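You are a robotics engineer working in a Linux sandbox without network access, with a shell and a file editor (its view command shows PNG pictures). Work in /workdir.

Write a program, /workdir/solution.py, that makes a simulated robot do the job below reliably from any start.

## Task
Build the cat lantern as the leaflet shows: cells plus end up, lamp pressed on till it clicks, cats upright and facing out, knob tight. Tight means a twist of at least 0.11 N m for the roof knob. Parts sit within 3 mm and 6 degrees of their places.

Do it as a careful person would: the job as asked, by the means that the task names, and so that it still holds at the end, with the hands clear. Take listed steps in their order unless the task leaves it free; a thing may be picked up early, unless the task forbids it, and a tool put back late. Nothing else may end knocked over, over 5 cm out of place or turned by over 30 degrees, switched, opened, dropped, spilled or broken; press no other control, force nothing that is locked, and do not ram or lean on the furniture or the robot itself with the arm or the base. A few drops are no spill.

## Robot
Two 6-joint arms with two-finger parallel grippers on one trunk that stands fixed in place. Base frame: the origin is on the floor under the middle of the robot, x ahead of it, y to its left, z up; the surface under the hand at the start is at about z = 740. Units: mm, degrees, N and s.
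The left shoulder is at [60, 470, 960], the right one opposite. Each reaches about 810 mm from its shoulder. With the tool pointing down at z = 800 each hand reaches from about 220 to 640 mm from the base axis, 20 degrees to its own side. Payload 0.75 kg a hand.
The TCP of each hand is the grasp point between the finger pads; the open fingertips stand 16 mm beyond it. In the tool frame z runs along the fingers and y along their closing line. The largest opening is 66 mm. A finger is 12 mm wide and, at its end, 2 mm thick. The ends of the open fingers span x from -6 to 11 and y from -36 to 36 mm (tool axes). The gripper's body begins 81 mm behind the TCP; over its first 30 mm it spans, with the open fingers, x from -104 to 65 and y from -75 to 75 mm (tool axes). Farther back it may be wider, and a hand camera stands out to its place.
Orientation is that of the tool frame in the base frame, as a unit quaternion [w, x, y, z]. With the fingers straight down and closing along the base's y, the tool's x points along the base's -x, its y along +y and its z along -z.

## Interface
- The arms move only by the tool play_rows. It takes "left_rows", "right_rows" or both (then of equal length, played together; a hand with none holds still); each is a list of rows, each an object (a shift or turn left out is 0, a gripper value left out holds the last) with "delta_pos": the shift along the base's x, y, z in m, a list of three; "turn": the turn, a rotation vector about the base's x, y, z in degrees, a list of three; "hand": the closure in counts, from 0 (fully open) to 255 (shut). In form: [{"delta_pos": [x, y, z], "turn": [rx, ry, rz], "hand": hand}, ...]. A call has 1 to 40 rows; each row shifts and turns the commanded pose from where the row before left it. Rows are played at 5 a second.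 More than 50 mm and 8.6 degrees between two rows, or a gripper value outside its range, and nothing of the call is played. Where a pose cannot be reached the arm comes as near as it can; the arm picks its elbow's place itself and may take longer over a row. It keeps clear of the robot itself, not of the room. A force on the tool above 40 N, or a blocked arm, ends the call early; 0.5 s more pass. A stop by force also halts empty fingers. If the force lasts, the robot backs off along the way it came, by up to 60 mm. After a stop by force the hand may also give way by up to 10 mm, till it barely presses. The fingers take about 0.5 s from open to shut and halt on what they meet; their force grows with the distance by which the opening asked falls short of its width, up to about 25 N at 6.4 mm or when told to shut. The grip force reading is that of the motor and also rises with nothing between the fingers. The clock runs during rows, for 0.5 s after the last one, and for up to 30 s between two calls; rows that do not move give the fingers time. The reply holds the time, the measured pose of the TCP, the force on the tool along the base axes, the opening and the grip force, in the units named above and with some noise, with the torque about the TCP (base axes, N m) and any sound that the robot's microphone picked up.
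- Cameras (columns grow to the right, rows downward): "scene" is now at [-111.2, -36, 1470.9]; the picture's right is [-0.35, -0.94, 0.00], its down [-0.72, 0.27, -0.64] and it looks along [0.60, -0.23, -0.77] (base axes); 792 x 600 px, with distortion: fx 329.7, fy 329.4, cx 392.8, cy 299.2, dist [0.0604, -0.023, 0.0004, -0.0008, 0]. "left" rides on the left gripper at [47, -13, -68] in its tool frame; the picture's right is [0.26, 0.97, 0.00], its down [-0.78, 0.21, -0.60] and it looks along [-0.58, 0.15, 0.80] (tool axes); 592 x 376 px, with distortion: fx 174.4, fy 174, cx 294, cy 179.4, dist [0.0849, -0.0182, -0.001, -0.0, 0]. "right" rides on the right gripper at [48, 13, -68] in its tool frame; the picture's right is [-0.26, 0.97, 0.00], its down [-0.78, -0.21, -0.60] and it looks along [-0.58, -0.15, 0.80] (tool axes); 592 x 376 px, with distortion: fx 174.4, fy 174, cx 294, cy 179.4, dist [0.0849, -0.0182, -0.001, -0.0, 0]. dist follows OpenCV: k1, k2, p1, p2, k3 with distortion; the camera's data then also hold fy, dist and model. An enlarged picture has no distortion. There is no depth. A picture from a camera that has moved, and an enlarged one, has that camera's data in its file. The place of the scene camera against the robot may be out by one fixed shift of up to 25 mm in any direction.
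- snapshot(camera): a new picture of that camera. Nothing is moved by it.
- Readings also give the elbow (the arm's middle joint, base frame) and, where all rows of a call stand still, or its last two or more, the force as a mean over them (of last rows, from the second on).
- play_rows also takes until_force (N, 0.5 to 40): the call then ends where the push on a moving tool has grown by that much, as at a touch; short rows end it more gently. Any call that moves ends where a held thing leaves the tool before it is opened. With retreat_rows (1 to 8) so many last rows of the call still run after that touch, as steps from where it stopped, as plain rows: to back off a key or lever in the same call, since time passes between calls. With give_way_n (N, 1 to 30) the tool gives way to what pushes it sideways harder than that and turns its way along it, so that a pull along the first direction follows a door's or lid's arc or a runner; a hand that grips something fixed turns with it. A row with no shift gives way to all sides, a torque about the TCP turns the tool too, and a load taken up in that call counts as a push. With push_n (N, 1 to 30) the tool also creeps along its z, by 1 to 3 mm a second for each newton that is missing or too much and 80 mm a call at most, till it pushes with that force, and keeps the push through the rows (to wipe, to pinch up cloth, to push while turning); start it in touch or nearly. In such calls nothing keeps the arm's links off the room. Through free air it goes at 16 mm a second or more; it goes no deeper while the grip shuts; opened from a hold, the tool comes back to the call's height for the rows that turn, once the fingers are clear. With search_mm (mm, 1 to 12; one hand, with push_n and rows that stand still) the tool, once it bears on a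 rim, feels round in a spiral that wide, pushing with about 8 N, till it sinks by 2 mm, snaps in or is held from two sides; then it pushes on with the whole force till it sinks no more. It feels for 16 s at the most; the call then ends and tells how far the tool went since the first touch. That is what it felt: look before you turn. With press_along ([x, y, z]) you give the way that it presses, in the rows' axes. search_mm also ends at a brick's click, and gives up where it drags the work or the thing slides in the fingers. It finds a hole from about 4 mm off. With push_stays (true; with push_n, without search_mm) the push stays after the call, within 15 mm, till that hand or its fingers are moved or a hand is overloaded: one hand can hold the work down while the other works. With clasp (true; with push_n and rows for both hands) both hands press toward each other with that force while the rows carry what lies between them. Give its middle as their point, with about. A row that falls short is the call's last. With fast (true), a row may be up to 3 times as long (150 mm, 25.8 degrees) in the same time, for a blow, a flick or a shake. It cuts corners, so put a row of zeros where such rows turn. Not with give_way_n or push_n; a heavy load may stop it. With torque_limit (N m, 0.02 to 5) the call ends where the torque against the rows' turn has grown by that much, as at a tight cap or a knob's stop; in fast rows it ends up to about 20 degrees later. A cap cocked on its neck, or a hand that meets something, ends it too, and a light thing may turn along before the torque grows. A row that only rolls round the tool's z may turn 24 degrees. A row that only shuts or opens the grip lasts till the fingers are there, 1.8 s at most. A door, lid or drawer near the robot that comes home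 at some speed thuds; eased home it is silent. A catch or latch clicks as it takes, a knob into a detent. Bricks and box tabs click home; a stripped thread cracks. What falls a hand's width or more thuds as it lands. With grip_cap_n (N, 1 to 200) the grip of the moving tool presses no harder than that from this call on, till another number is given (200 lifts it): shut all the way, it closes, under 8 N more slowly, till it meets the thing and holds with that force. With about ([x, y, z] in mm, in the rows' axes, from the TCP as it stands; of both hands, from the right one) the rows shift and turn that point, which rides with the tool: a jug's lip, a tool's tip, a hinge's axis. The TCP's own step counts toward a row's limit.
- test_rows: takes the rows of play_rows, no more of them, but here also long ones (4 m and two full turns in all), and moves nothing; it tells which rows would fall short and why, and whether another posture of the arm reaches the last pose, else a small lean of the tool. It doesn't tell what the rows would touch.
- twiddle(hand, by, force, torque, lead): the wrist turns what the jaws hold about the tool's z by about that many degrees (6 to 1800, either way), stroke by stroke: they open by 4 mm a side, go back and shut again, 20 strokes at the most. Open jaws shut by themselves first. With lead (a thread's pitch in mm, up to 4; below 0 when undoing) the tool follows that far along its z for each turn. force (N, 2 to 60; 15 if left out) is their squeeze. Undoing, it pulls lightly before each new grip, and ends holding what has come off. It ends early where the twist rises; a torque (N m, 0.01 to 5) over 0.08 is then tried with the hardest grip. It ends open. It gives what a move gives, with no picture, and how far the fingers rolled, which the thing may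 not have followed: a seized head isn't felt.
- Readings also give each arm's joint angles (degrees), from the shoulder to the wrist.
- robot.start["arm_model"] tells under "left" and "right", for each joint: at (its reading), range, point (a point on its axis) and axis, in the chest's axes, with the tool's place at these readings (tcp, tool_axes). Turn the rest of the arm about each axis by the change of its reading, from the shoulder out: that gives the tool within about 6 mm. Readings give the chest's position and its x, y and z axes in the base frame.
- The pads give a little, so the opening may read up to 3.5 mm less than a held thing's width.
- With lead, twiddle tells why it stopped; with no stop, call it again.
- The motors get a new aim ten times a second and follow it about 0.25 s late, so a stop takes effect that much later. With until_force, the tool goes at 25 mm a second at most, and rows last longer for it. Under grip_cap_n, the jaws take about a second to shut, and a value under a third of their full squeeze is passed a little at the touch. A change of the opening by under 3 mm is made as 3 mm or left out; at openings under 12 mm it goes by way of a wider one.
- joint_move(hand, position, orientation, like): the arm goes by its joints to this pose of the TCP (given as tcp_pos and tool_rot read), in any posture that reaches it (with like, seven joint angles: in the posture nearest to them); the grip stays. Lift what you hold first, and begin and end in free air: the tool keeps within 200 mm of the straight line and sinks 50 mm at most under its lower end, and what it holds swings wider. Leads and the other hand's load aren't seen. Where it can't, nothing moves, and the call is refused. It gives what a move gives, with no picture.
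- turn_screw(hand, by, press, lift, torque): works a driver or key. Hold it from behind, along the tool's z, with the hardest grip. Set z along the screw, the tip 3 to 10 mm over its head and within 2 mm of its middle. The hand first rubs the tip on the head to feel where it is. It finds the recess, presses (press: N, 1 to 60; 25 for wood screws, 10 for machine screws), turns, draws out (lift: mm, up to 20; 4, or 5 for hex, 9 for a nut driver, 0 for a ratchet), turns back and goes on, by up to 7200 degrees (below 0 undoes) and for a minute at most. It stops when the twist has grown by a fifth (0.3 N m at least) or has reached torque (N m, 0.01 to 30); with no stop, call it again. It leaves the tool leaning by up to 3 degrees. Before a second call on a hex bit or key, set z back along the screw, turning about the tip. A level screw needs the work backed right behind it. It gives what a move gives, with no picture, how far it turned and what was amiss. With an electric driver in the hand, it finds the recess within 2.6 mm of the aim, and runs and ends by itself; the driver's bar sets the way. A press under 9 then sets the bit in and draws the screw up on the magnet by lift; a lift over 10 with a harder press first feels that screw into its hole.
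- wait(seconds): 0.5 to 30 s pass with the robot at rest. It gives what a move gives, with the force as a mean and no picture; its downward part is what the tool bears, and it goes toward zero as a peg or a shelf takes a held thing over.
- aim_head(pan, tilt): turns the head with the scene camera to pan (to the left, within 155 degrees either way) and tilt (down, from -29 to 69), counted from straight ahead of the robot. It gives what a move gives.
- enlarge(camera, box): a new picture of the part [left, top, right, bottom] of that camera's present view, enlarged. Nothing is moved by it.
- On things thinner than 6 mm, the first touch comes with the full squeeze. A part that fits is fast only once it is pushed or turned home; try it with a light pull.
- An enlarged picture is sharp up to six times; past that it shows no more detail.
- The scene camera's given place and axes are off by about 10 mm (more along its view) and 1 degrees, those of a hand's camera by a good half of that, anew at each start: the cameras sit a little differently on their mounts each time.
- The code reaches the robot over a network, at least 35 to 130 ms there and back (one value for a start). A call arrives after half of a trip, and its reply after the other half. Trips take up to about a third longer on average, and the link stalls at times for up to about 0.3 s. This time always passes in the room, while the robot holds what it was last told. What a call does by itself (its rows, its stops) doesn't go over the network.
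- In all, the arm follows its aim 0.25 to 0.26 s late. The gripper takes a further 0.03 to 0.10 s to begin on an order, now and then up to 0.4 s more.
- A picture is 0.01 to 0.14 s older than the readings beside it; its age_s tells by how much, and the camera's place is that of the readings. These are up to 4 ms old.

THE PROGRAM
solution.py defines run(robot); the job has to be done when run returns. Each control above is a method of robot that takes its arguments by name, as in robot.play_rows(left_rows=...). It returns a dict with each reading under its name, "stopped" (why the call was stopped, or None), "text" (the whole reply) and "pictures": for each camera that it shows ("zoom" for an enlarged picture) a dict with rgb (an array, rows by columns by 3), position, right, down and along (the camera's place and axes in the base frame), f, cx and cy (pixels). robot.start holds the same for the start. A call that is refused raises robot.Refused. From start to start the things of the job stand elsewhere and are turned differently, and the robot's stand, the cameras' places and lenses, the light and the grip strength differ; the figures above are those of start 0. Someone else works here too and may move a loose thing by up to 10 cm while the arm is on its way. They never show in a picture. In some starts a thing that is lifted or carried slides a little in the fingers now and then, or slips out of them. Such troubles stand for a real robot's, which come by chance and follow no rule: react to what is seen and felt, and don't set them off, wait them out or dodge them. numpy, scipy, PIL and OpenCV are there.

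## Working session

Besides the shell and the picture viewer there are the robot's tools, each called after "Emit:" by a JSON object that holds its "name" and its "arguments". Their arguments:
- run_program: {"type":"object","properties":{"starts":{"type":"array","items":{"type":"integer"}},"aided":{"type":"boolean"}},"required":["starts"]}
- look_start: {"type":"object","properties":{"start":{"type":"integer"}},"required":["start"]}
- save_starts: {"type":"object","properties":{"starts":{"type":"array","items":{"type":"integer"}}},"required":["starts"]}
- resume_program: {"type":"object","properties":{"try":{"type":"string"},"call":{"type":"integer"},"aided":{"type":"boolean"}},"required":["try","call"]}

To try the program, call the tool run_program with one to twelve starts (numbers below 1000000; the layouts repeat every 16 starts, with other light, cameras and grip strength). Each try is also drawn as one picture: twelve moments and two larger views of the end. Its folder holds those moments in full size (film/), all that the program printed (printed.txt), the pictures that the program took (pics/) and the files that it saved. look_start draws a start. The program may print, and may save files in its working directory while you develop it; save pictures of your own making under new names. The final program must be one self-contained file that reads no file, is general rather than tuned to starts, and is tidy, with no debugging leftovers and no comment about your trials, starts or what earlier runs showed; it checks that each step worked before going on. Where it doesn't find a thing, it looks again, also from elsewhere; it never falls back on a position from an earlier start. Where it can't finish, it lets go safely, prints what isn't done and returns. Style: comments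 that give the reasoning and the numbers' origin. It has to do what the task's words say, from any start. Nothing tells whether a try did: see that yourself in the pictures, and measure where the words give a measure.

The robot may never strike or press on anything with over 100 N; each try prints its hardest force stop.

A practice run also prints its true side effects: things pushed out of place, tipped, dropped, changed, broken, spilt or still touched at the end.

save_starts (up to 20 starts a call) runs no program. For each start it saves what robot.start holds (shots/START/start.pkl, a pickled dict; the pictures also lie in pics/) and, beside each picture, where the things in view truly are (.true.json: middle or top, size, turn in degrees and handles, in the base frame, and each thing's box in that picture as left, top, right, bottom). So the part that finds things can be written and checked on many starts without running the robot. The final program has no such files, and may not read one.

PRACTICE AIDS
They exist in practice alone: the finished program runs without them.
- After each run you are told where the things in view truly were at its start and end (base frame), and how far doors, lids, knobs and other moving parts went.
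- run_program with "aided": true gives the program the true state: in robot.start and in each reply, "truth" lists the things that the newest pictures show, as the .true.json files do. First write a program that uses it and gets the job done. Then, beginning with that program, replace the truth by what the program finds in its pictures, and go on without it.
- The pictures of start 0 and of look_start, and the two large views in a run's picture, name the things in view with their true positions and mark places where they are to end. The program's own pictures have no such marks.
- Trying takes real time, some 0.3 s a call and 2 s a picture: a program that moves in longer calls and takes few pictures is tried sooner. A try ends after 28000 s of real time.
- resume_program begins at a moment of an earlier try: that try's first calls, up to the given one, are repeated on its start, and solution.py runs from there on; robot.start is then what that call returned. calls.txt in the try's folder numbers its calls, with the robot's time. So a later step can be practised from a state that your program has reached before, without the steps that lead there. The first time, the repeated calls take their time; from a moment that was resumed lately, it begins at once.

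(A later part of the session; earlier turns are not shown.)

Emit:
{"name": "run_program", "arguments": {"starts": [64,65,66,67,68,71,72,74,75,76,77,79]}}

```text
start 64: the program ran to its end; ended at 2091 s after 1427 calls; force stops 0; side effects: none; picture: runs/020_start64/film.png
truly, at the start (base frame, mm): alkaline cell middle [262.0, 258.0, 779.0], turned -111.0 degrees; alkaline cell middle [338.0, 227.0, 779.0], turned -43.0 degrees; alkaline cell middle [411.0, 197.0, 779.0], turned 79.0 degrees; lamp diffuser middle [298.0, -52.0, 763.0], turned -141.0 degrees; corner post middle [382.0, 92.0, 801.0], turned -90.0 degrees; corner post middle [382.0, 42.0, 801.0], turned -90.0 degrees; corner post middle [437.0, 92.0, 801.0], turned -90.0 degrees; corner post middle [437.0, 42.0, 801.0], turned -90.0 degrees; corner post middle [492.0, 92.0, 801.0], turned -90.0 degrees; corner post middle [492.0, 42.0, 801.0], turned -90.0 degrees; cat panel middle [383.0, 245.0, 789.0], turned -90.0 degrees; cat panel middle [383.0, 165.0, 789.0], turned -90.0 degrees; cat panel middle [438.0, 245.0, 789.0], turned -90.0 degrees; cat panel middle [438.0, 165.0, 789.0], turned -90.0 degrees; cat panel middle [493.0, 245.0, 789.0], turned -90.0 degrees; cat panel middle [493.0, 165.0, 789.0], turned -90.0 degrees
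truly, at the end (base frame, mm): alkaline cell middle [405.0, -81.0, 787.0], turned -125.0 degrees; alkaline cell middle [383.0, -66.0, 787.0], turned 60.0 degrees; corner post middle [436.0, -108.0, 808.0], turned -152.0 degrees; corner post middle [388.0, -134.0, 808.0], turned -92.0 degrees; corner post middle [342.0, -105.0, 808.0], turned -152.0 degrees; corner post middle [344.0, -51.0, 808.0], turned -92.0 degrees; corner post middle [392.0, -26.0, 808.0], turned -153.0 degrees; corner post middle [437.0, -54.0, 808.0], turned -92.0 degrees; cat panel middle [436.0, -82.0, 809.0], turned 87.0 degrees; cat panel middle [368.0, -38.0, 809.0], turned -153.0 degrees; cat panel middle [411.0, -121.0, 809.0], turned 27.0 degrees; cat panel middle [365.0, -119.0, 809.0], turned -33.0 degrees; cat panel middle [414.0, -40.0, 809.0], turned 147.0 degrees; cat panel middle [343.0, -78.0, 809.0], turned -93.0 degrees; top frame middle [390.0, -80.0, 850.0], turned -92.0 degrees; lantern roof middle [390.0, -80.0, 875.0], turned 145.0 degrees
The lantern is built.
2090.8 #1427 END real 5424 cpu 312

start 65: the program ran to its end; ended at 1594 s after 1060 calls; force stops 0; side effects: none; picture: runs/020_start65/film.png
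truly, at the start (base frame, mm): alkaline cell middle [358.0, 266.0, 747.0], turned 180.0 degrees; alkaline cell middle [434.0, 150.0, 779.0], turned 111.0 degrees; alkaline cell middle [458.0, 84.0, 779.0], turned 178.0 degrees; lamp diffuser middle [449.0, 289.0, 749.0], turned -128.0 degrees; corner post middle [482.0, 42.0, 801.0], turned -90.0 degrees; corner post middle [482.0, -8.0, 801.0], turned -90.0 degrees; corner post middle [537.0, 42.0, 801.0], turned -90.0 degrees; corner post middle [537.0, -8.0, 801.0], turned -90.0 degrees; corner post middle [592.0, 42.0, 801.0], turned -90.0 degrees; corner post middle [592.0, -8.0, 801.0], turned -90.0 degrees; cat panel middle [483.0, 195.0, 789.0], turned -90.0 degrees; cat panel middle [483.0, 115.0, 789.0], turned -90.0 degrees; cat panel middle [538.0, 195.0, 789.0], turned -90.0 degrees; cat panel middle [538.0, 115.0, 789.0], turned -90.0 degrees; cat panel middle [593.0, 195.0, 789.0], turned -90.0 degrees; cat panel middle [593.0, 115.0, 789.0], turned -90.0 degrees
truly, at the end (base frame, mm): alkaline cell middle [481.0, -143.0, 787.0], turned -47.0 degrees; alkaline cell middle [481.0, -116.0, 787.0], turned 138.0 degrees; alkaline cell middle [505.0, -130.0, 787.0], turned 130.0 degrees; lamp diffuser middle [489.0, -130.0, 831.0], turned -128.0 degrees; corner post middle [491.0, -76.0, 808.0], turned -152.0 degrees; corner post middle [441.0, -155.0, 808.0], turned -152.0 degrees; corner post middle [487.0, -184.0, 808.0], turned -92.0 degrees; corner post middle [443.0, -101.0, 808.0], turned -92.0 degrees; corner post middle [535.0, -158.0, 808.0], turned -32.0 degrees; cat panel middle [536.0, -132.0, 809.0], turned 88.0 degrees; cat panel middle [514.0, -90.0, 809.0], turned 147.0 degrees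; cat panel middle [467.0, -88.0, 809.0], turned -153.0 degrees; cat panel middle [511.0, -171.0, 809.0], turned 28.0 degrees; cat panel middle [464.0, -169.0, 809.0], turned -33.0 degrees; cat panel middle [442.0, -128.0, 809.0], turned -93.0 degrees; top frame middle [489.0, -130.0, 850.0], turned -92.0 degrees
The lantern is built.
1593.9 #1060 END real 3979 cpu 266

start 66: the program ran to its end; ended at 1738 s after 1161 calls; force stops 0; side effects: none; picture: runs/020_start66/film.png
truly, at the start (base frame, mm): alkaline cell middle [396.0, 316.0, 747.0], turned 1.0 degrees; alkaline cell middle [441.0, 223.0, 779.0], turned 26.0 degrees; alkaline cell middle [430.0, 144.0, 779.0], turned -179.0 degrees; lamp diffuser middle [434.0, 64.0, 763.0], turned 21.0 degrees; corner post middle [482.0, 92.0, 801.0], turned -90.0 degrees; corner post middle [482.0, 42.0, 801.0], turned -90.0 degrees; corner post middle [537.0, 92.0, 801.0], turned -90.0 degrees; corner post middle [537.0, 42.0, 801.0], turned -90.0 degrees; corner post middle [592.0, 92.0, 801.0], turned -90.0 degrees; corner post middle [592.0, 42.0, 801.0], turned -90.0 degrees; cat panel middle [483.0, 245.0, 789.0], turned -90.0 degrees; cat panel middle [483.0, 165.0, 789.0], turned -90.0 degrees; cat panel middle [538.0, 245.0, 789.0], turned -90.0 degrees; cat panel middle [538.0, 165.0, 789.0], turned -90.0 degrees; cat panel middle [593.0, 245.0, 789.0], turned -90.0 degrees; cat panel middle [593.0, 165.0, 789.0], turned -90.0 degrees
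truly, at the end (base frame, mm): alkaline cell middle [481.0, -93.0, 787.0], turned 55.0 degrees; alkaline cell middle [483.0, -67.0, 787.0], turned 37.0 degrees; alkaline cell middle [505.0, -81.0, 787.0], turned 93.0 degrees; lamp diffuser middle [489.0, -80.0, 831.0], turned 21.0 degrees; corner post middle [491.0, -26.0, 808.0], turned -32.0 degrees; corner post middle [488.0, -134.0, 808.0], turned -92.0 degrees; corner post middle [444.0, -51.0, 808.0], turned -93.0 degrees; corner post middle [535.0, -109.0, 808.0], turned -32.0 degrees; corner post middle [442.0, -105.0, 808.0], turned -152.0 degrees; cat panel middle [515.0, -41.0, 809.0], turned 147.0 degrees; cat panel middle [536.0, -82.0, 809.0], turned 88.0 degrees; cat panel middle [511.0, -121.0, 809.0], turned 27.0 degrees; cat panel middle [443.0, -78.0, 809.0], turned -92.0 degrees; cat panel middle [468.0, -39.0, 809.0], turned -153.0 degrees; cat panel middle [465.0, -120.0, 809.0], turned -32.0 degrees; top frame middle [490.0, -80.0, 850.0], turned -92.0 degrees
The lantern is built.
1737.5 #1161 END real 4187 cpu 246

start 67: the program ran to its end; ended at 1645 s after 1113 calls; force stops 0; side effects: none; picture: runs/020_start67/film.png
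truly, at the start (base frame, mm): alkaline cell middle [278.0, 332.0, 747.0], turned -92.0 degrees; alkaline cell middle [335.0, 314.0, 779.0], turned 32.0 degrees; alkaline cell middle [403.0, 240.0, 779.0], turned -88.0 degrees; lamp diffuser middle [246.0, -121.0, 753.0], turned 85.0 degrees; corner post middle [432.0, 142.0, 801.0], turned -90.0 degrees; corner post middle [432.0, 92.0, 801.0], turned -90.0 degrees; corner post middle [487.0, 142.0, 801.0], turned -90.0 degrees; corner post middle [487.0, 92.0, 801.0], turned -90.0 degrees; corner post middle [542.0, 142.0, 801.0], turned -90.0 degrees; corner post middle [542.0, 92.0, 801.0], turned -90.0 degrees; cat panel middle [433.0, 295.0, 789.0], turned -90.0 degrees; cat panel middle [433.0, 215.0, 789.0], turned -90.0 degrees; cat panel middle [488.0, 295.0, 789.0], turned -90.0 degrees; cat panel middle [488.0, 215.0, 789.0], turned -90.0 degrees; cat panel middle [543.0, 295.0, 789.0], turned -90.0 degrees; cat panel middle [543.0, 215.0, 789.0], turned -90.0 degrees
truly, at the end (base frame, mm): alkaline cell middle [432.0, -43.0, 787.0], turned 109.0 degrees; alkaline cell middle [455.0, -31.0, 787.0], turned -95.0 degrees; alkaline cell middle [433.0, -17.0, 787.0], turned -104.0 degrees; corner post middle [394.0, -1.0, 808.0], turned -93.0 degrees; corner post middle [486.0, -59.0, 808.0], turned -153.0 degrees; corner post middle [442.0, 24.0, 808.0], turned -153.0 degrees; corner post middle [488.0, -5.0, 808.0], turned -93.0 degrees; corner post middle [392.0, -55.0, 808.0], turned -152.0 degrees; corner post middle [438.0, -84.0, 808.0], turned -92.0 degrees; cat panel middle [487.0, -32.0, 809.0], turned 87.0 degrees; cat panel middle [418.0, 11.0, 809.0], turned -153.0 degrees; cat panel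 middle [461.0, -72.0, 809.0], turned 27.0 degrees; cat panel middle [465.0, 9.0, 809.0], turned 147.0 degrees; cat panel middle [415.0, -70.0, 809.0], turned -33.0 degrees; cat panel middle [393.0, -28.0, 809.0], turned -93.0 degrees; top frame middle [440.0, -30.0, 850.0], turned -152.0 degrees
The lantern is built.
1645.2 #1113 END real 4241 cpu 304

start 68: the program ran to its end; ended at 1729 s after 1144 calls; force stops 0; side effects: none; picture: runs/020_start68/film.png
truly, at the start (base frame, mm): alkaline cell middle [430.0, 225.0, 779.0], turned -180.0 degrees; alkaline cell middle [378.0, 110.0, 779.0], turned 32.0 degrees; lamp diffuser middle [389.0, 190.0, 763.0], turned -104.0 degrees; corner post middle [482.0, 92.0, 801.0], turned -90.0 degrees; corner post middle [482.0, 42.0, 801.0], turned -90.0 degrees; corner post middle [537.0, 92.0, 801.0], turned -90.0 degrees; corner post middle [537.0, 42.0, 801.0], turned -90.0 degrees; corner post middle [592.0, 92.0, 801.0], turned -90.0 degrees; corner post middle [592.0, 42.0, 801.0], turned -90.0 degrees; cat panel middle [483.0, 245.0, 789.0], turned -90.0 degrees; cat panel middle [483.0, 165.0, 789.0], turned -90.0 degrees; cat panel middle [538.0, 245.0, 789.0], turned -90.0 degrees; cat panel middle [538.0, 165.0, 789.0], turned -90.0 degrees; cat panel middle [593.0, 245.0, 789.0], turned -90.0 degrees; cat panel middle [593.0, 165.0, 789.0], turned -90.0 degrees; top frame middle [556.0, -250.0, 767.0], turned -90.0 degrees
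truly, at the end (base frame, mm): corner post middle [488.0, -134.0, 808.0], turned -92.0 degrees; corner post middle [536.0, -109.0, 808.0], turned -152.0 degrees; corner post middle [491.0, -26.0, 808.0], turned -152.0 degrees; corner post middle [444.0, -51.0, 808.0], turned -93.0 degrees; corner post middle [442.0, -105.0, 808.0], turned -152.0 degrees; cat panel middle [515.0, -41.0, 809.0], turned 148.0 degrees; cat panel middle [511.0, -122.0, 809.0], turned 28.0 degrees; cat panel middle [443.0, -78.0, 809.0], turned -93.0 degrees; cat panel middle [468.0, -39.0, 809.0], turned -152.0 degrees; cat panel middle [464.0, -120.0, 809.0], turned -32.0 degrees; top frame middle [490.0, -80.0, 850.0], turned -152.0 degrees; lantern roof middle [490.0, -80.0, 875.0], turned 26.0 degrees; roof knob middle [490.0, -80.0, 908.0], turned 11.0 degrees
The lantern is built.
1729.0 #1144 END real 4249 cpu 280

start 71: the program ran to its end; ended at 1415 s after 965 calls; force stops 0; side effects: none; picture: runs/020_start71/film.png
truly, at the start (base frame, mm): alkaline cell middle [325.0, 148.0, 765.0], turned 14.0 degrees; alkaline cell middle [398.0, 53.0, 779.0], turned 69.0 degrees; alkaline cell middle [279.0, -60.0, 747.0], turned 87.0 degrees; lamp diffuser middle [348.0, -216.0, 763.0], turned 142.0 degrees; corner post middle [432.0, -58.0, 801.0], turned -90.0 degrees; corner post middle [432.0, -108.0, 801.0], turned -90.0 degrees; corner post middle [487.0, -58.0, 801.0], turned -90.0 degrees; corner post middle [487.0, -108.0, 801.0], turned -90.0 degrees; corner post middle [542.0, -58.0, 801.0], turned -90.0 degrees; corner post middle [542.0, -108.0, 801.0], turned -90.0 degrees; cat panel middle [433.0, 95.0, 789.0], turned -90.0 degrees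; cat panel middle [433.0, 15.0, 789.0], turned -90.0 degrees; cat panel middle [488.0, 95.0, 789.0], turned -90.0 degrees; cat panel middle [488.0, 15.0, 789.0], turned -90.0 degrees; cat panel middle [543.0, 95.0, 789.0], turned -90.0 degrees; cat panel middle [543.0, 15.0, 789.0], turned -90.0 degrees
truly, at the end (base frame, mm): alkaline cell middle [432.0, -216.0, 787.0], turned -105.0 degrees; alkaline cell middle [455.0, -230.0, 787.0], turned -141.0 degrees; alkaline cell middle [431.0, -243.0, 787.0], turned 168.0 degrees; lamp diffuser middle [439.0, -230.0, 831.0], turned 125.0 degrees; corner post middle [441.0, -176.0, 808.0], turned -152.0 degrees; corner post middle [392.0, -255.0, 808.0], turned -152.0 degrees; corner post middle [394.0, -201.0, 808.0], turned -92.0 degrees; corner post middle [486.0, -258.0, 808.0], turned -152.0 degrees; corner post middle [438.0, -284.0, 808.0], turned -92.0 degrees; cat panel middle [393.0, -228.0, 809.0], turned -93.0 degrees; cat panel middle [486.0, -232.0, 809.0], turned 87.0 degrees; cat panel middle [418.0, -189.0, 809.0], turned -153.0 degrees; cat panel middle [465.0, -191.0, 809.0], turned 147.0 degrees; cat panel middle [461.0, -271.0, 809.0], turned 27.0 degrees; cat panel middle [415.0, -270.0, 809.0], turned -33.0 degrees; top frame middle [440.0, -230.0, 850.0], turned -92.0 degrees
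The lantern is built.
1415.0 #965 END real 3750 cpu 229

start 72: the program ran to its end; ended at 1646 s after 1086 calls; force stops 0; side effects: none; picture: runs/020_start72/film.png
truly, at the start (base frame, mm): alkaline cell middle [399.0, 318.0, 747.0], turned 3.0 degrees; alkaline cell middle [373.0, 234.0, 779.0], turned -49.0 degrees; alkaline cell middle [279.0, -63.0, 747.0], turned -91.0 degrees; lamp diffuser middle [348.0, -275.0, 763.0], turned -78.0 degrees; corner post middle [432.0, 92.0, 801.0], turned -90.0 degrees; corner post middle [432.0, 42.0, 801.0], turned -90.0 degrees; corner post middle [487.0, 92.0, 801.0], turned -90.0 degrees; corner post middle [487.0, 42.0, 801.0], turned -90.0 degrees; corner post middle [542.0, 92.0, 801.0], turned -90.0 degrees; corner post middle [542.0, 42.0, 801.0], turned -90.0 degrees; cat panel middle [433.0, 245.0, 789.0], turned -90.0 degrees; cat panel middle [433.0, 165.0, 789.0], turned -90.0 degrees; cat panel middle [488.0, 245.0, 789.0], turned -90.0 degrees; cat panel middle [488.0, 165.0, 789.0], turned -90.0 degrees; cat panel middle [543.0, 245.0, 789.0], turned -90.0 degrees; cat panel middle [543.0, 165.0, 789.0], turned -90.0 degrees
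truly, at the end (base frame, mm): alkaline cell middle [431.0, -93.0, 787.0], turned 70.0 degrees; alkaline cell middle [432.0, -67.0, 787.0], turned 14.0 degrees; alkaline cell middle [455.0, -80.0, 787.0], turned -174.0 degrees; corner post middle [438.0, -134.0, 808.0], turned -92.0 degrees; corner post middle [487.0, -55.0, 808.0], turned -92.0 degrees; corner post middle [394.0, -51.0, 808.0], turned -92.0 degrees; corner post middle [486.0, -109.0, 808.0], turned -152.0 degrees; corner post middle [392.0, -106.0, 808.0], turned -152.0 degrees; corner post middle [442.0, -26.0, 808.0], turned -152.0 degrees; cat panel middle [465.0, -40.0, 809.0], turned 147.0 degrees; cat panel middle [461.0, -122.0, 809.0], turned 27.0 degrees; cat panel middle [486.0, -82.0, 809.0], turned 87.0 degrees; cat panel middle [415.0, -120.0, 809.0], turned -33.0 degrees; cat panel middle [418.0, -39.0, 809.0], turned -153.0 degrees; cat panel middle [393.0, -78.0, 809.0], turned -93.0 degrees; top frame middle [440.0, -80.0, 850.0], turned -92.0 degrees
The lantern is built.
1646.4 #1086 END real 4000 cpu 282

start 74: the program ran to its end; ended at 1431 s after 975 calls; force stops 0; side effects: none; picture: runs/020_start74/film.png
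truly, at the start (base frame, mm): alkaline cell middle [349.0, 317.0, 779.0], turned -146.0 degrees; alkaline cell middle [284.0, 209.0, 779.0], turned -177.0 degrees; alkaline cell middle [287.0, 61.0, 779.0], turned 7.0 degrees; lamp diffuser middle [265.0, -49.0, 763.0], turned -47.0 degrees; corner post middle [382.0, 142.0, 801.0], turned -90.0 degrees; corner post middle [382.0, 92.0, 801.0], turned -90.0 degrees; corner post middle [437.0, 142.0, 801.0], turned -90.0 degrees; corner post middle [437.0, 92.0, 801.0], turned -90.0 degrees; corner post middle [492.0, 142.0, 801.0], turned -90.0 degrees; corner post middle [492.0, 92.0, 801.0], turned -90.0 degrees; cat panel middle [383.0, 295.0, 789.0], turned -90.0 degrees; cat panel middle [383.0, 215.0, 789.0], turned -90.0 degrees; cat panel middle [438.0, 295.0, 789.0], turned -90.0 degrees; cat panel middle [438.0, 215.0, 789.0], turned -90.0 degrees; cat panel middle [493.0, 295.0, 789.0], turned -90.0 degrees; cat panel middle [493.0, 215.0, 789.0], turned -90.0 degrees
truly, at the end (base frame, mm): alkaline cell middle [383.0, -17.0, 787.0], turned -178.0 degrees; corner post middle [344.0, -1.0, 808.0], turned -93.0 degrees; corner post middle [438.0, -5.0, 808.0], turned -93.0 degrees; corner post middle [392.0, 24.0, 808.0], turned -152.0 degrees; corner post middle [388.0, -84.0, 808.0], turned -92.0 degrees; corner post middle [342.0, -55.0, 808.0], turned -152.0 degrees; corner post middle [436.0, -59.0, 808.0], turned -153.0 degrees; cat panel middle [412.0, -72.0, 809.0], turned 27.0 degrees; cat panel middle [368.0, 11.0, 809.0], turned -153.0 degrees; cat panel middle [437.0, -32.0, 809.0], turned 87.0 degrees; cat panel middle [343.0, -28.0, 809.0], turned -93.0 degrees; cat panel middle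 [415.0, 9.0, 809.0], turned 147.0 degrees; cat panel middle [365.0, -70.0, 809.0], turned -33.0 degrees; top frame middle [390.0, -30.0, 850.0], turned -92.0 degrees; lantern roof middle [390.0, -30.0, 875.0], turned -95.0 degrees; roof knob middle [390.0, -30.0, 908.0], turned 45.0 degrees
The lantern is built.
1431.4 #975 END real 3733 cpu 266

start 75: the program ran to its end; ended at 1938 s after 1396 calls; force stops 0; side effects: none; picture: runs/020_start75/film.png
truly, at the start (base frame, mm): alkaline cell middle [574.0, 190.0, 779.0], turned -7.0 degrees; alkaline cell middle [573.0, 131.0, 779.0], turned 160.0 degrees; alkaline cell middle [278.0, 48.0, 747.0], turned -93.0 degrees; lamp diffuser middle [337.0, -38.0, 763.0], turned -153.0 degrees; corner post middle [432.0, 42.0, 801.0], turned -90.0 degrees; corner post middle [432.0, -8.0, 801.0], turned -90.0 degrees; corner post middle [487.0, 42.0, 801.0], turned -90.0 degrees; corner post middle [487.0, -8.0, 801.0], turned -90.0 degrees; corner post middle [542.0, 42.0, 801.0], turned -90.0 degrees; corner post middle [542.0, -8.0, 801.0], turned -90.0 degrees; cat panel middle [433.0, 195.0, 789.0], turned -90.0 degrees; cat panel middle [433.0, 115.0, 789.0], turned -90.0 degrees; cat panel middle [488.0, 195.0, 789.0], turned -90.0 degrees; cat panel middle [488.0, 115.0, 789.0], turned -90.0 degrees; cat panel middle [543.0, 195.0, 789.0], turned -90.0 degrees; cat panel middle [543.0, 115.0, 789.0], turned -90.0 degrees
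truly, at the end (base frame, mm): alkaline cell middle [432.0, -117.0, 787.0], turned -21.0 degrees; alkaline cell middle [455.0, -130.0, 787.0], turned 38.0 degrees; lamp diffuser middle [439.0, -129.0, 831.0], turned -168.0 degrees; corner post middle [440.0, -76.0, 808.0], turned -152.0 degrees; corner post middle [486.0, -158.0, 808.0], turned -151.0 degrees; corner post middle [392.0, -156.0, 808.0], turned -151.0 degrees; corner post middle [487.0, -104.0, 808.0], turned -91.0 degrees; corner post middle [393.0, -102.0, 808.0], turned -91.0 degrees; corner post middle [439.0, -184.0, 808.0], turned -91.0 degrees; cat panel middle [486.0, -131.0, 809.0], turned 89.0 degrees; cat panel middle [463.0, -90.0, 809.0], turned 149.0 degrees; cat panel middle [462.0, -171.0, 809.0], turned 29.0 degrees; cat panel middle [393.0, -129.0, 809.0], turned -91.0 degrees; cat panel middle [417.0, -89.0, 809.0], turned -151.0 degrees; cat panel middle [415.0, -170.0, 809.0], turned -31.0 degrees; top frame middle [440.0, -130.0, 850.0], turned -91.0 degrees
The lantern is built.
1937.9 #1396 END real 4878 cpu 347

start 76: the program ran to its end; ended at 1804 s after 1169 calls; force stops 0; side effects: none; picture: runs/020_start76/film.png
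truly, at the start (base frame, mm): alkaline cell middle [458.0, 335.0, 779.0], turned 9.0 degrees; alkaline cell middle [397.0, 253.0, 779.0], turned -172.0 degrees; alkaline cell middle [330.0, -71.0, 779.0], turned 84.0 degrees; lamp diffuser middle [414.0, -146.0, 763.0], turned 18.0 degrees; corner post middle [432.0, 142.0, 801.0], turned -90.0 degrees; corner post middle [432.0, 92.0, 801.0], turned -90.0 degrees; corner post middle [487.0, 142.0, 801.0], turned -90.0 degrees; corner post middle [487.0, 92.0, 801.0], turned -90.0 degrees; corner post middle [542.0, 142.0, 801.0], turned -90.0 degrees; corner post middle [542.0, 92.0, 801.0], turned -90.0 degrees; cat panel middle [433.0, 295.0, 789.0], turned -90.0 degrees; cat panel middle [433.0, 215.0, 789.0], turned -90.0 degrees; cat panel middle [488.0, 295.0, 789.0], turned -90.0 degrees; cat panel middle [488.0, 215.0, 789.0], turned -90.0 degrees; cat panel middle [543.0, 295.0, 789.0], turned -90.0 degrees; cat panel middle [543.0, 215.0, 789.0], turned -90.0 degrees
truly, at the end (base frame, mm): alkaline cell middle [433.0, -16.0, 787.0], turned 34.0 degrees; alkaline cell middle [455.0, -31.0, 787.0], turned 111.0 degrees; alkaline cell middle [432.0, -43.0, 787.0], turned 81.0 degrees; lamp diffuser middle [441.0, -30.0, 831.0], turned 15.0 degrees; corner post middle [394.0, -1.0, 808.0], turned -93.0 degrees; corner post middle [486.0, -59.0, 808.0], turned -152.0 degrees; corner post middle [442.0, 24.0, 808.0], turned -152.0 degrees; corner post middle [488.0, -5.0, 808.0], turned -92.0 degrees; corner post middle [392.0, -55.0, 808.0], turned -152.0 degrees; corner post middle [438.0, -84.0, 808.0], turned -93.0 degrees; cat panel middle [487.0, -32.0, 809.0], turned 87.0 degrees; cat panel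 middle [465.0, 9.0, 809.0], turned 147.0 degrees; cat panel middle [461.0, -72.0, 809.0], turned 27.0 degrees; cat panel middle [393.0, -28.0, 809.0], turned -93.0 degrees; cat panel middle [418.0, 11.0, 809.0], turned -153.0 degrees; cat panel middle [415.0, -69.0, 809.0], turned -33.0 degrees
The lantern is built.
1803.8 #1169 END real 4679 cpu 252

start 77: the program ran to its end; ended at 1529 s after 1056 calls; force stops 0; side effects: none; picture: runs/020_start77/film.png
truly, at the start (base frame, mm): alkaline cell middle [349.0, 249.0, 765.0], turned -132.0 degrees; alkaline cell middle [573.0, 132.0, 779.0], turned -9.0 degrees; alkaline cell middle [374.0, 58.0, 779.0], turned 103.0 degrees; lamp diffuser middle [328.0, -186.0, 763.0], turned 93.0 degrees; corner post middle [432.0, 42.0, 801.0], turned -90.0 degrees; corner post middle [432.0, -8.0, 801.0], turned -90.0 degrees; corner post middle [487.0, 42.0, 801.0], turned -90.0 degrees; corner post middle [487.0, -8.0, 801.0], turned -90.0 degrees; corner post middle [542.0, 42.0, 801.0], turned -90.0 degrees; corner post middle [542.0, -8.0, 801.0], turned -90.0 degrees; cat panel middle [433.0, 195.0, 789.0], turned -90.0 degrees; cat panel middle [433.0, 115.0, 789.0], turned -90.0 degrees; cat panel middle [488.0, 195.0, 789.0], turned -90.0 degrees; cat panel middle [488.0, 115.0, 789.0], turned -90.0 degrees; cat panel middle [543.0, 195.0, 789.0], turned -90.0 degrees; cat panel middle [543.0, 115.0, 789.0], turned -90.0 degrees
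truly, at the end (base frame, mm): alkaline cell middle [455.0, -131.0, 787.0], turned 151.0 degrees; alkaline cell middle [432.0, -116.0, 787.0], turned -25.0 degrees; alkaline cell middle [432.0, -143.0, 787.0], turned 101.0 degrees; lamp diffuser middle [440.0, -130.0, 831.0], turned 92.0 degrees; corner post middle [486.0, -159.0, 808.0], turned -152.0 degrees; corner post middle [438.0, -184.0, 808.0], turned -92.0 degrees; corner post middle [442.0, -76.0, 808.0], turned -152.0 degrees; corner post middle [394.0, -101.0, 808.0], turned -93.0 degrees; corner post middle [392.0, -155.0, 808.0], turned -152.0 degrees; cat panel middle [465.0, -91.0, 809.0], turned 147.0 degrees; cat panel middle [415.0, -170.0, 809.0], turned -33.0 degrees; cat panel middle [487.0, -132.0, 809.0], turned 87.0 degrees; cat panel middle [462.0, -172.0, 809.0], turned 27.0 degrees; cat panel middle [393.0, -128.0, 809.0], turned -93.0 degrees; cat panel middle [418.0, -89.0, 809.0], turned -153.0 degrees; top frame middle [440.0, -130.0, 850.0], turned -92.0 degrees
The lantern is built.
1528.7 #1056 END real 3920 cpu 275

start 79: the program ran to its end; ended at 1619 s after 1106 calls; force stops 0; side effects: none; picture: runs/020_start79/film.png
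truly, at the start (base frame, mm): alkaline cell middle [406.0, 294.0, 779.0], turned -131.0 degrees; alkaline cell middle [362.0, 144.0, 779.0], turned 139.0 degrees; alkaline cell middle [368.0, 61.0, 779.0], turned 152.0 degrees; lamp diffuser middle [423.0, -149.0, 763.0], turned 82.0 degrees; corner post middle [432.0, 142.0, 801.0], turned -90.0 degrees; corner post middle [432.0, 92.0, 801.0], turned -90.0 degrees; corner post middle [487.0, 142.0, 801.0], turned -90.0 degrees; corner post middle [487.0, 92.0, 801.0], turned -90.0 degrees; corner post middle [542.0, 142.0, 801.0], turned -90.0 degrees; corner post middle [542.0, 92.0, 801.0], turned -90.0 degrees; cat panel middle [433.0, 295.0, 789.0], turned -90.0 degrees; cat panel middle [433.0, 215.0, 789.0], turned -90.0 degrees; cat panel middle [488.0, 295.0, 789.0], turned -90.0 degrees; cat panel middle [488.0, 215.0, 789.0], turned -90.0 degrees; cat panel middle [543.0, 295.0, 789.0], turned -90.0 degrees; cat panel middle [543.0, 215.0, 789.0], turned -90.0 degrees
truly, at the end (base frame, mm): alkaline cell middle [433.0, -17.0, 787.0], turned -180.0 degrees; alkaline cell middle [455.0, -31.0, 787.0], turned 26.0 degrees; alkaline cell middle [432.0, -43.0, 787.0], turned 153.0 degrees; lamp diffuser middle [440.0, -31.0, 831.0], turned 83.0 degrees; corner post middle [488.0, -5.0, 808.0], turned -92.0 degrees; corner post middle [486.0, -59.0, 808.0], turned -152.0 degrees; corner post middle [394.0, -1.0, 808.0], turned -93.0 degrees; corner post middle [438.0, -84.0, 808.0], turned -92.0 degrees; corner post middle [442.0, 24.0, 808.0], turned -153.0 degrees; corner post middle [393.0, -55.0, 808.0], turned -152.0 degrees; cat panel middle [487.0, -32.0, 809.0], turned 88.0 degrees; cat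 panel middle [465.0, 9.0, 809.0], turned 147.0 degrees; cat panel middle [462.0, -72.0, 809.0], turned 27.0 degrees; cat panel middle [393.0, -28.0, 809.0], turned -92.0 degrees; cat panel middle [418.0, 11.0, 809.0], turned -153.0 degrees; cat panel middle [415.0, -70.0, 809.0], turned -32.0 degrees
The lantern is built.
1619.0 #1106 END real 4132 cpu 245
```

```bash
cd /workdir && ls && ls runs | tail -30
```

```text
build.py
dev
endsheet.py
keep
lg.sh
mont.py
old
ov.py
pics
rep.py
runs
shots
show_truth.py
solution.py
src
start0
018_start39
018_start40
018_start42
018_start43
018_start45
018_start46
019_start49
019_start50
019_start51
019_start52
019_start53
019_start54
019_start57
019_start59
019_start60
019_start61
019_start62
019_start63
020_start64
020_start65
020_start66
020_start67
020_start68
020_start71
020_start72
020_start74
020_start75
020_start76
020_start77
020_start79
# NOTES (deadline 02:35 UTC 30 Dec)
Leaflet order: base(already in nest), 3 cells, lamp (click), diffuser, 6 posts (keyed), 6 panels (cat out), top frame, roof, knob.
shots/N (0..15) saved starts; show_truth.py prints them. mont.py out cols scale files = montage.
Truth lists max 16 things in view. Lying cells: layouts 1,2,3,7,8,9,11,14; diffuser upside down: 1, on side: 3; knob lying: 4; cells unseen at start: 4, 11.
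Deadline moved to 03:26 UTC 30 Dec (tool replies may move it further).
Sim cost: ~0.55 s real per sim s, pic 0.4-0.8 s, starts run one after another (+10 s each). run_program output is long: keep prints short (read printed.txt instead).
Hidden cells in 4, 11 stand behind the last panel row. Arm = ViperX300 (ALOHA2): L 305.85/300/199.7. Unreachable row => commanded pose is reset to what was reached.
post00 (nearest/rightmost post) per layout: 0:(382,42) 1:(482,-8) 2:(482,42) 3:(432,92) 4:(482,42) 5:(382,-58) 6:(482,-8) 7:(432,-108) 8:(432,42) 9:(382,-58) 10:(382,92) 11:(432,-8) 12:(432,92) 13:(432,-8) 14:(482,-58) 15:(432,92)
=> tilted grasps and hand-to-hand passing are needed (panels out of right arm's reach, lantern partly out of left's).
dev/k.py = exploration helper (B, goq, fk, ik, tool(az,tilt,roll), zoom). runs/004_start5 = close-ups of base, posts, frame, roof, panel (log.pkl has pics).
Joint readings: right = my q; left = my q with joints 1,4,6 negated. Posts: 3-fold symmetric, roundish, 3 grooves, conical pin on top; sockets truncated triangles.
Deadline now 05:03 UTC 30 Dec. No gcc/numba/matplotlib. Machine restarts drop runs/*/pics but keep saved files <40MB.
Plan: src/*.py concatenated by build.py into solution.py. World frame = lantern base centre on board top. Model-based edge fitting (meshes), online arm calibration.
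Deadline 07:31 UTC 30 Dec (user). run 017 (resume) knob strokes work
run 018 (32..46 subset): 32,39,40,42 BUILT; 36 knob blocked; 7 of 12 'simulator could not run' (died in search step; memory?). 5 parallel = 87 min. used starts 32-37,39,40,42,43,45,46
Knob/roof shapes refitted (dev/collect.py RUN CALL -> keep/m_RUN.pkl; dev/k2.py bundle); thread captures knob from ~2 mm off and drags the roof. Memory cut (int16 views/rooms). Feedback 'ahead' in take/lower. Harness aborts at 8400 s real.
run 019 (49-54,57,59-63; 12 parallel = 90 min, memory ok): 10 built; 51 post lost, 52 third cell (behind panels) not found; 49 one force stop 40 N. used starts also 49-54,57,59-63
after 019: graded travel margins+retiming, measure with guesses, second looks, knob: wring in own grip at mid-stroke, elbow>55 when leaning (shoulder friction lifts the roof). run 020 = starts 64-68,71,72,74-77,79
```

```bash
cd /workdir && wc -l src/* && cat build.py && cat endsheet.py && cat lg.sh
```

```text
   160 src/10_geometry.py
    66 src/20_shapes.py
    25 src/25_gripper.py
   276 src/30_vision.py
    64 src/35_plan_view.py
    63 src/40_arm.py
   223 src/45_hand.py
    63 src/50_room.py
    81 src/52_parts.py
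   184 src/55_finding.py
   376 src/60_bench.py
   252 src/65_planning.py
   430 src/70_building.py
  2263 total
import glob,sys,re,pickle,base64,zlib
# build.py                             -> final solution.py
# build.py dev [file.py] [RUN:CALL]... -> with the logging harness, an experiment, and states for resume_program
src='\n\n'.join(open(f).read() for f in sorted(glob.glob('/workdir/src/*.py')))
if len(sys.argv)>1:
    src=re.sub(r'(?m)^(\s*)#dbg ',r'\1',src)
    src+=open('/workdir/dev/state.py').read()+'\nSKIP=[]\n'; S={}
    for f in sys.argv[2:]:
        if ':' not in f: src+='\n'+open(f).read(); continue
        run,call=f.split(':'); d='/workdir/runs/'+run
        r=[x[2] for x in pickle.load(open(d+'/log.pkl','rb'))[:int(call)+1] if 't' in x[2]][-1]
        S[round(r['t'],1)]=pickle.load(open(d+'/states.pkl','rb'))[int(call)]
    src+='\nSTATES=pickle.loads(zlib.decompress(base64.b64decode(%r)))\n'%base64.b64encode(zlib.compress(pickle.dumps(S)))
    src+=open('/workdir/dev/harness.py').read()
else:
    src=re.sub(r'(?m)^\s*#dbg .*\n','',src)
compile(src,'solution.py','exec')
open('/workdir/solution.py','w').write(src); print(len(src.split('\n')),'lines')
import sys,glob,cv2,numpy as np,pickle
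# endsheet.py RUNPREFIX : last pictures of every run
ims=[]
for d in sorted(glob.glob('runs/'+sys.argv[1]+'_start*')):
    fs=sorted(glob.glob(d+'/o*.jpg'),key=lambda f:int(f.split('_')[-1][:-4]))[-2:]
    for f in fs:
        im=cv2.imread(f); im=cv2.resize(im,(int(im.shape[1]*240/im.shape[0]),240)); im=np.pad(im,((0,0),(0,max(0,380-im.shape[1])),(0,0)))[:,:380].copy()
        cv2.putText(im,d.split('start')[1],(3,230),0,.7,(0,0,255),2); ims.append(im)
while len(ims)%4: ims.append(ims[0]*0)
cv2.imwrite('pics/end.png',np.vstack([np.hstack(ims[k:k+4]) for k in range(0,len(ims),4)]))
#!/bin/bash
# lg.sh RUN [from to] : compact log
grep -v -E "  tool |travel|reached|  cal |surprise|  board " runs/$1*/out.txt | awk -v a=${2:-0} -v b=${3:-99999} '{n=substr($2,2)+0; if(n>=a&&n<=b)print}' | sed -E 's/ +/ /g; s/\[ /[/g' | cut -c1-170
```

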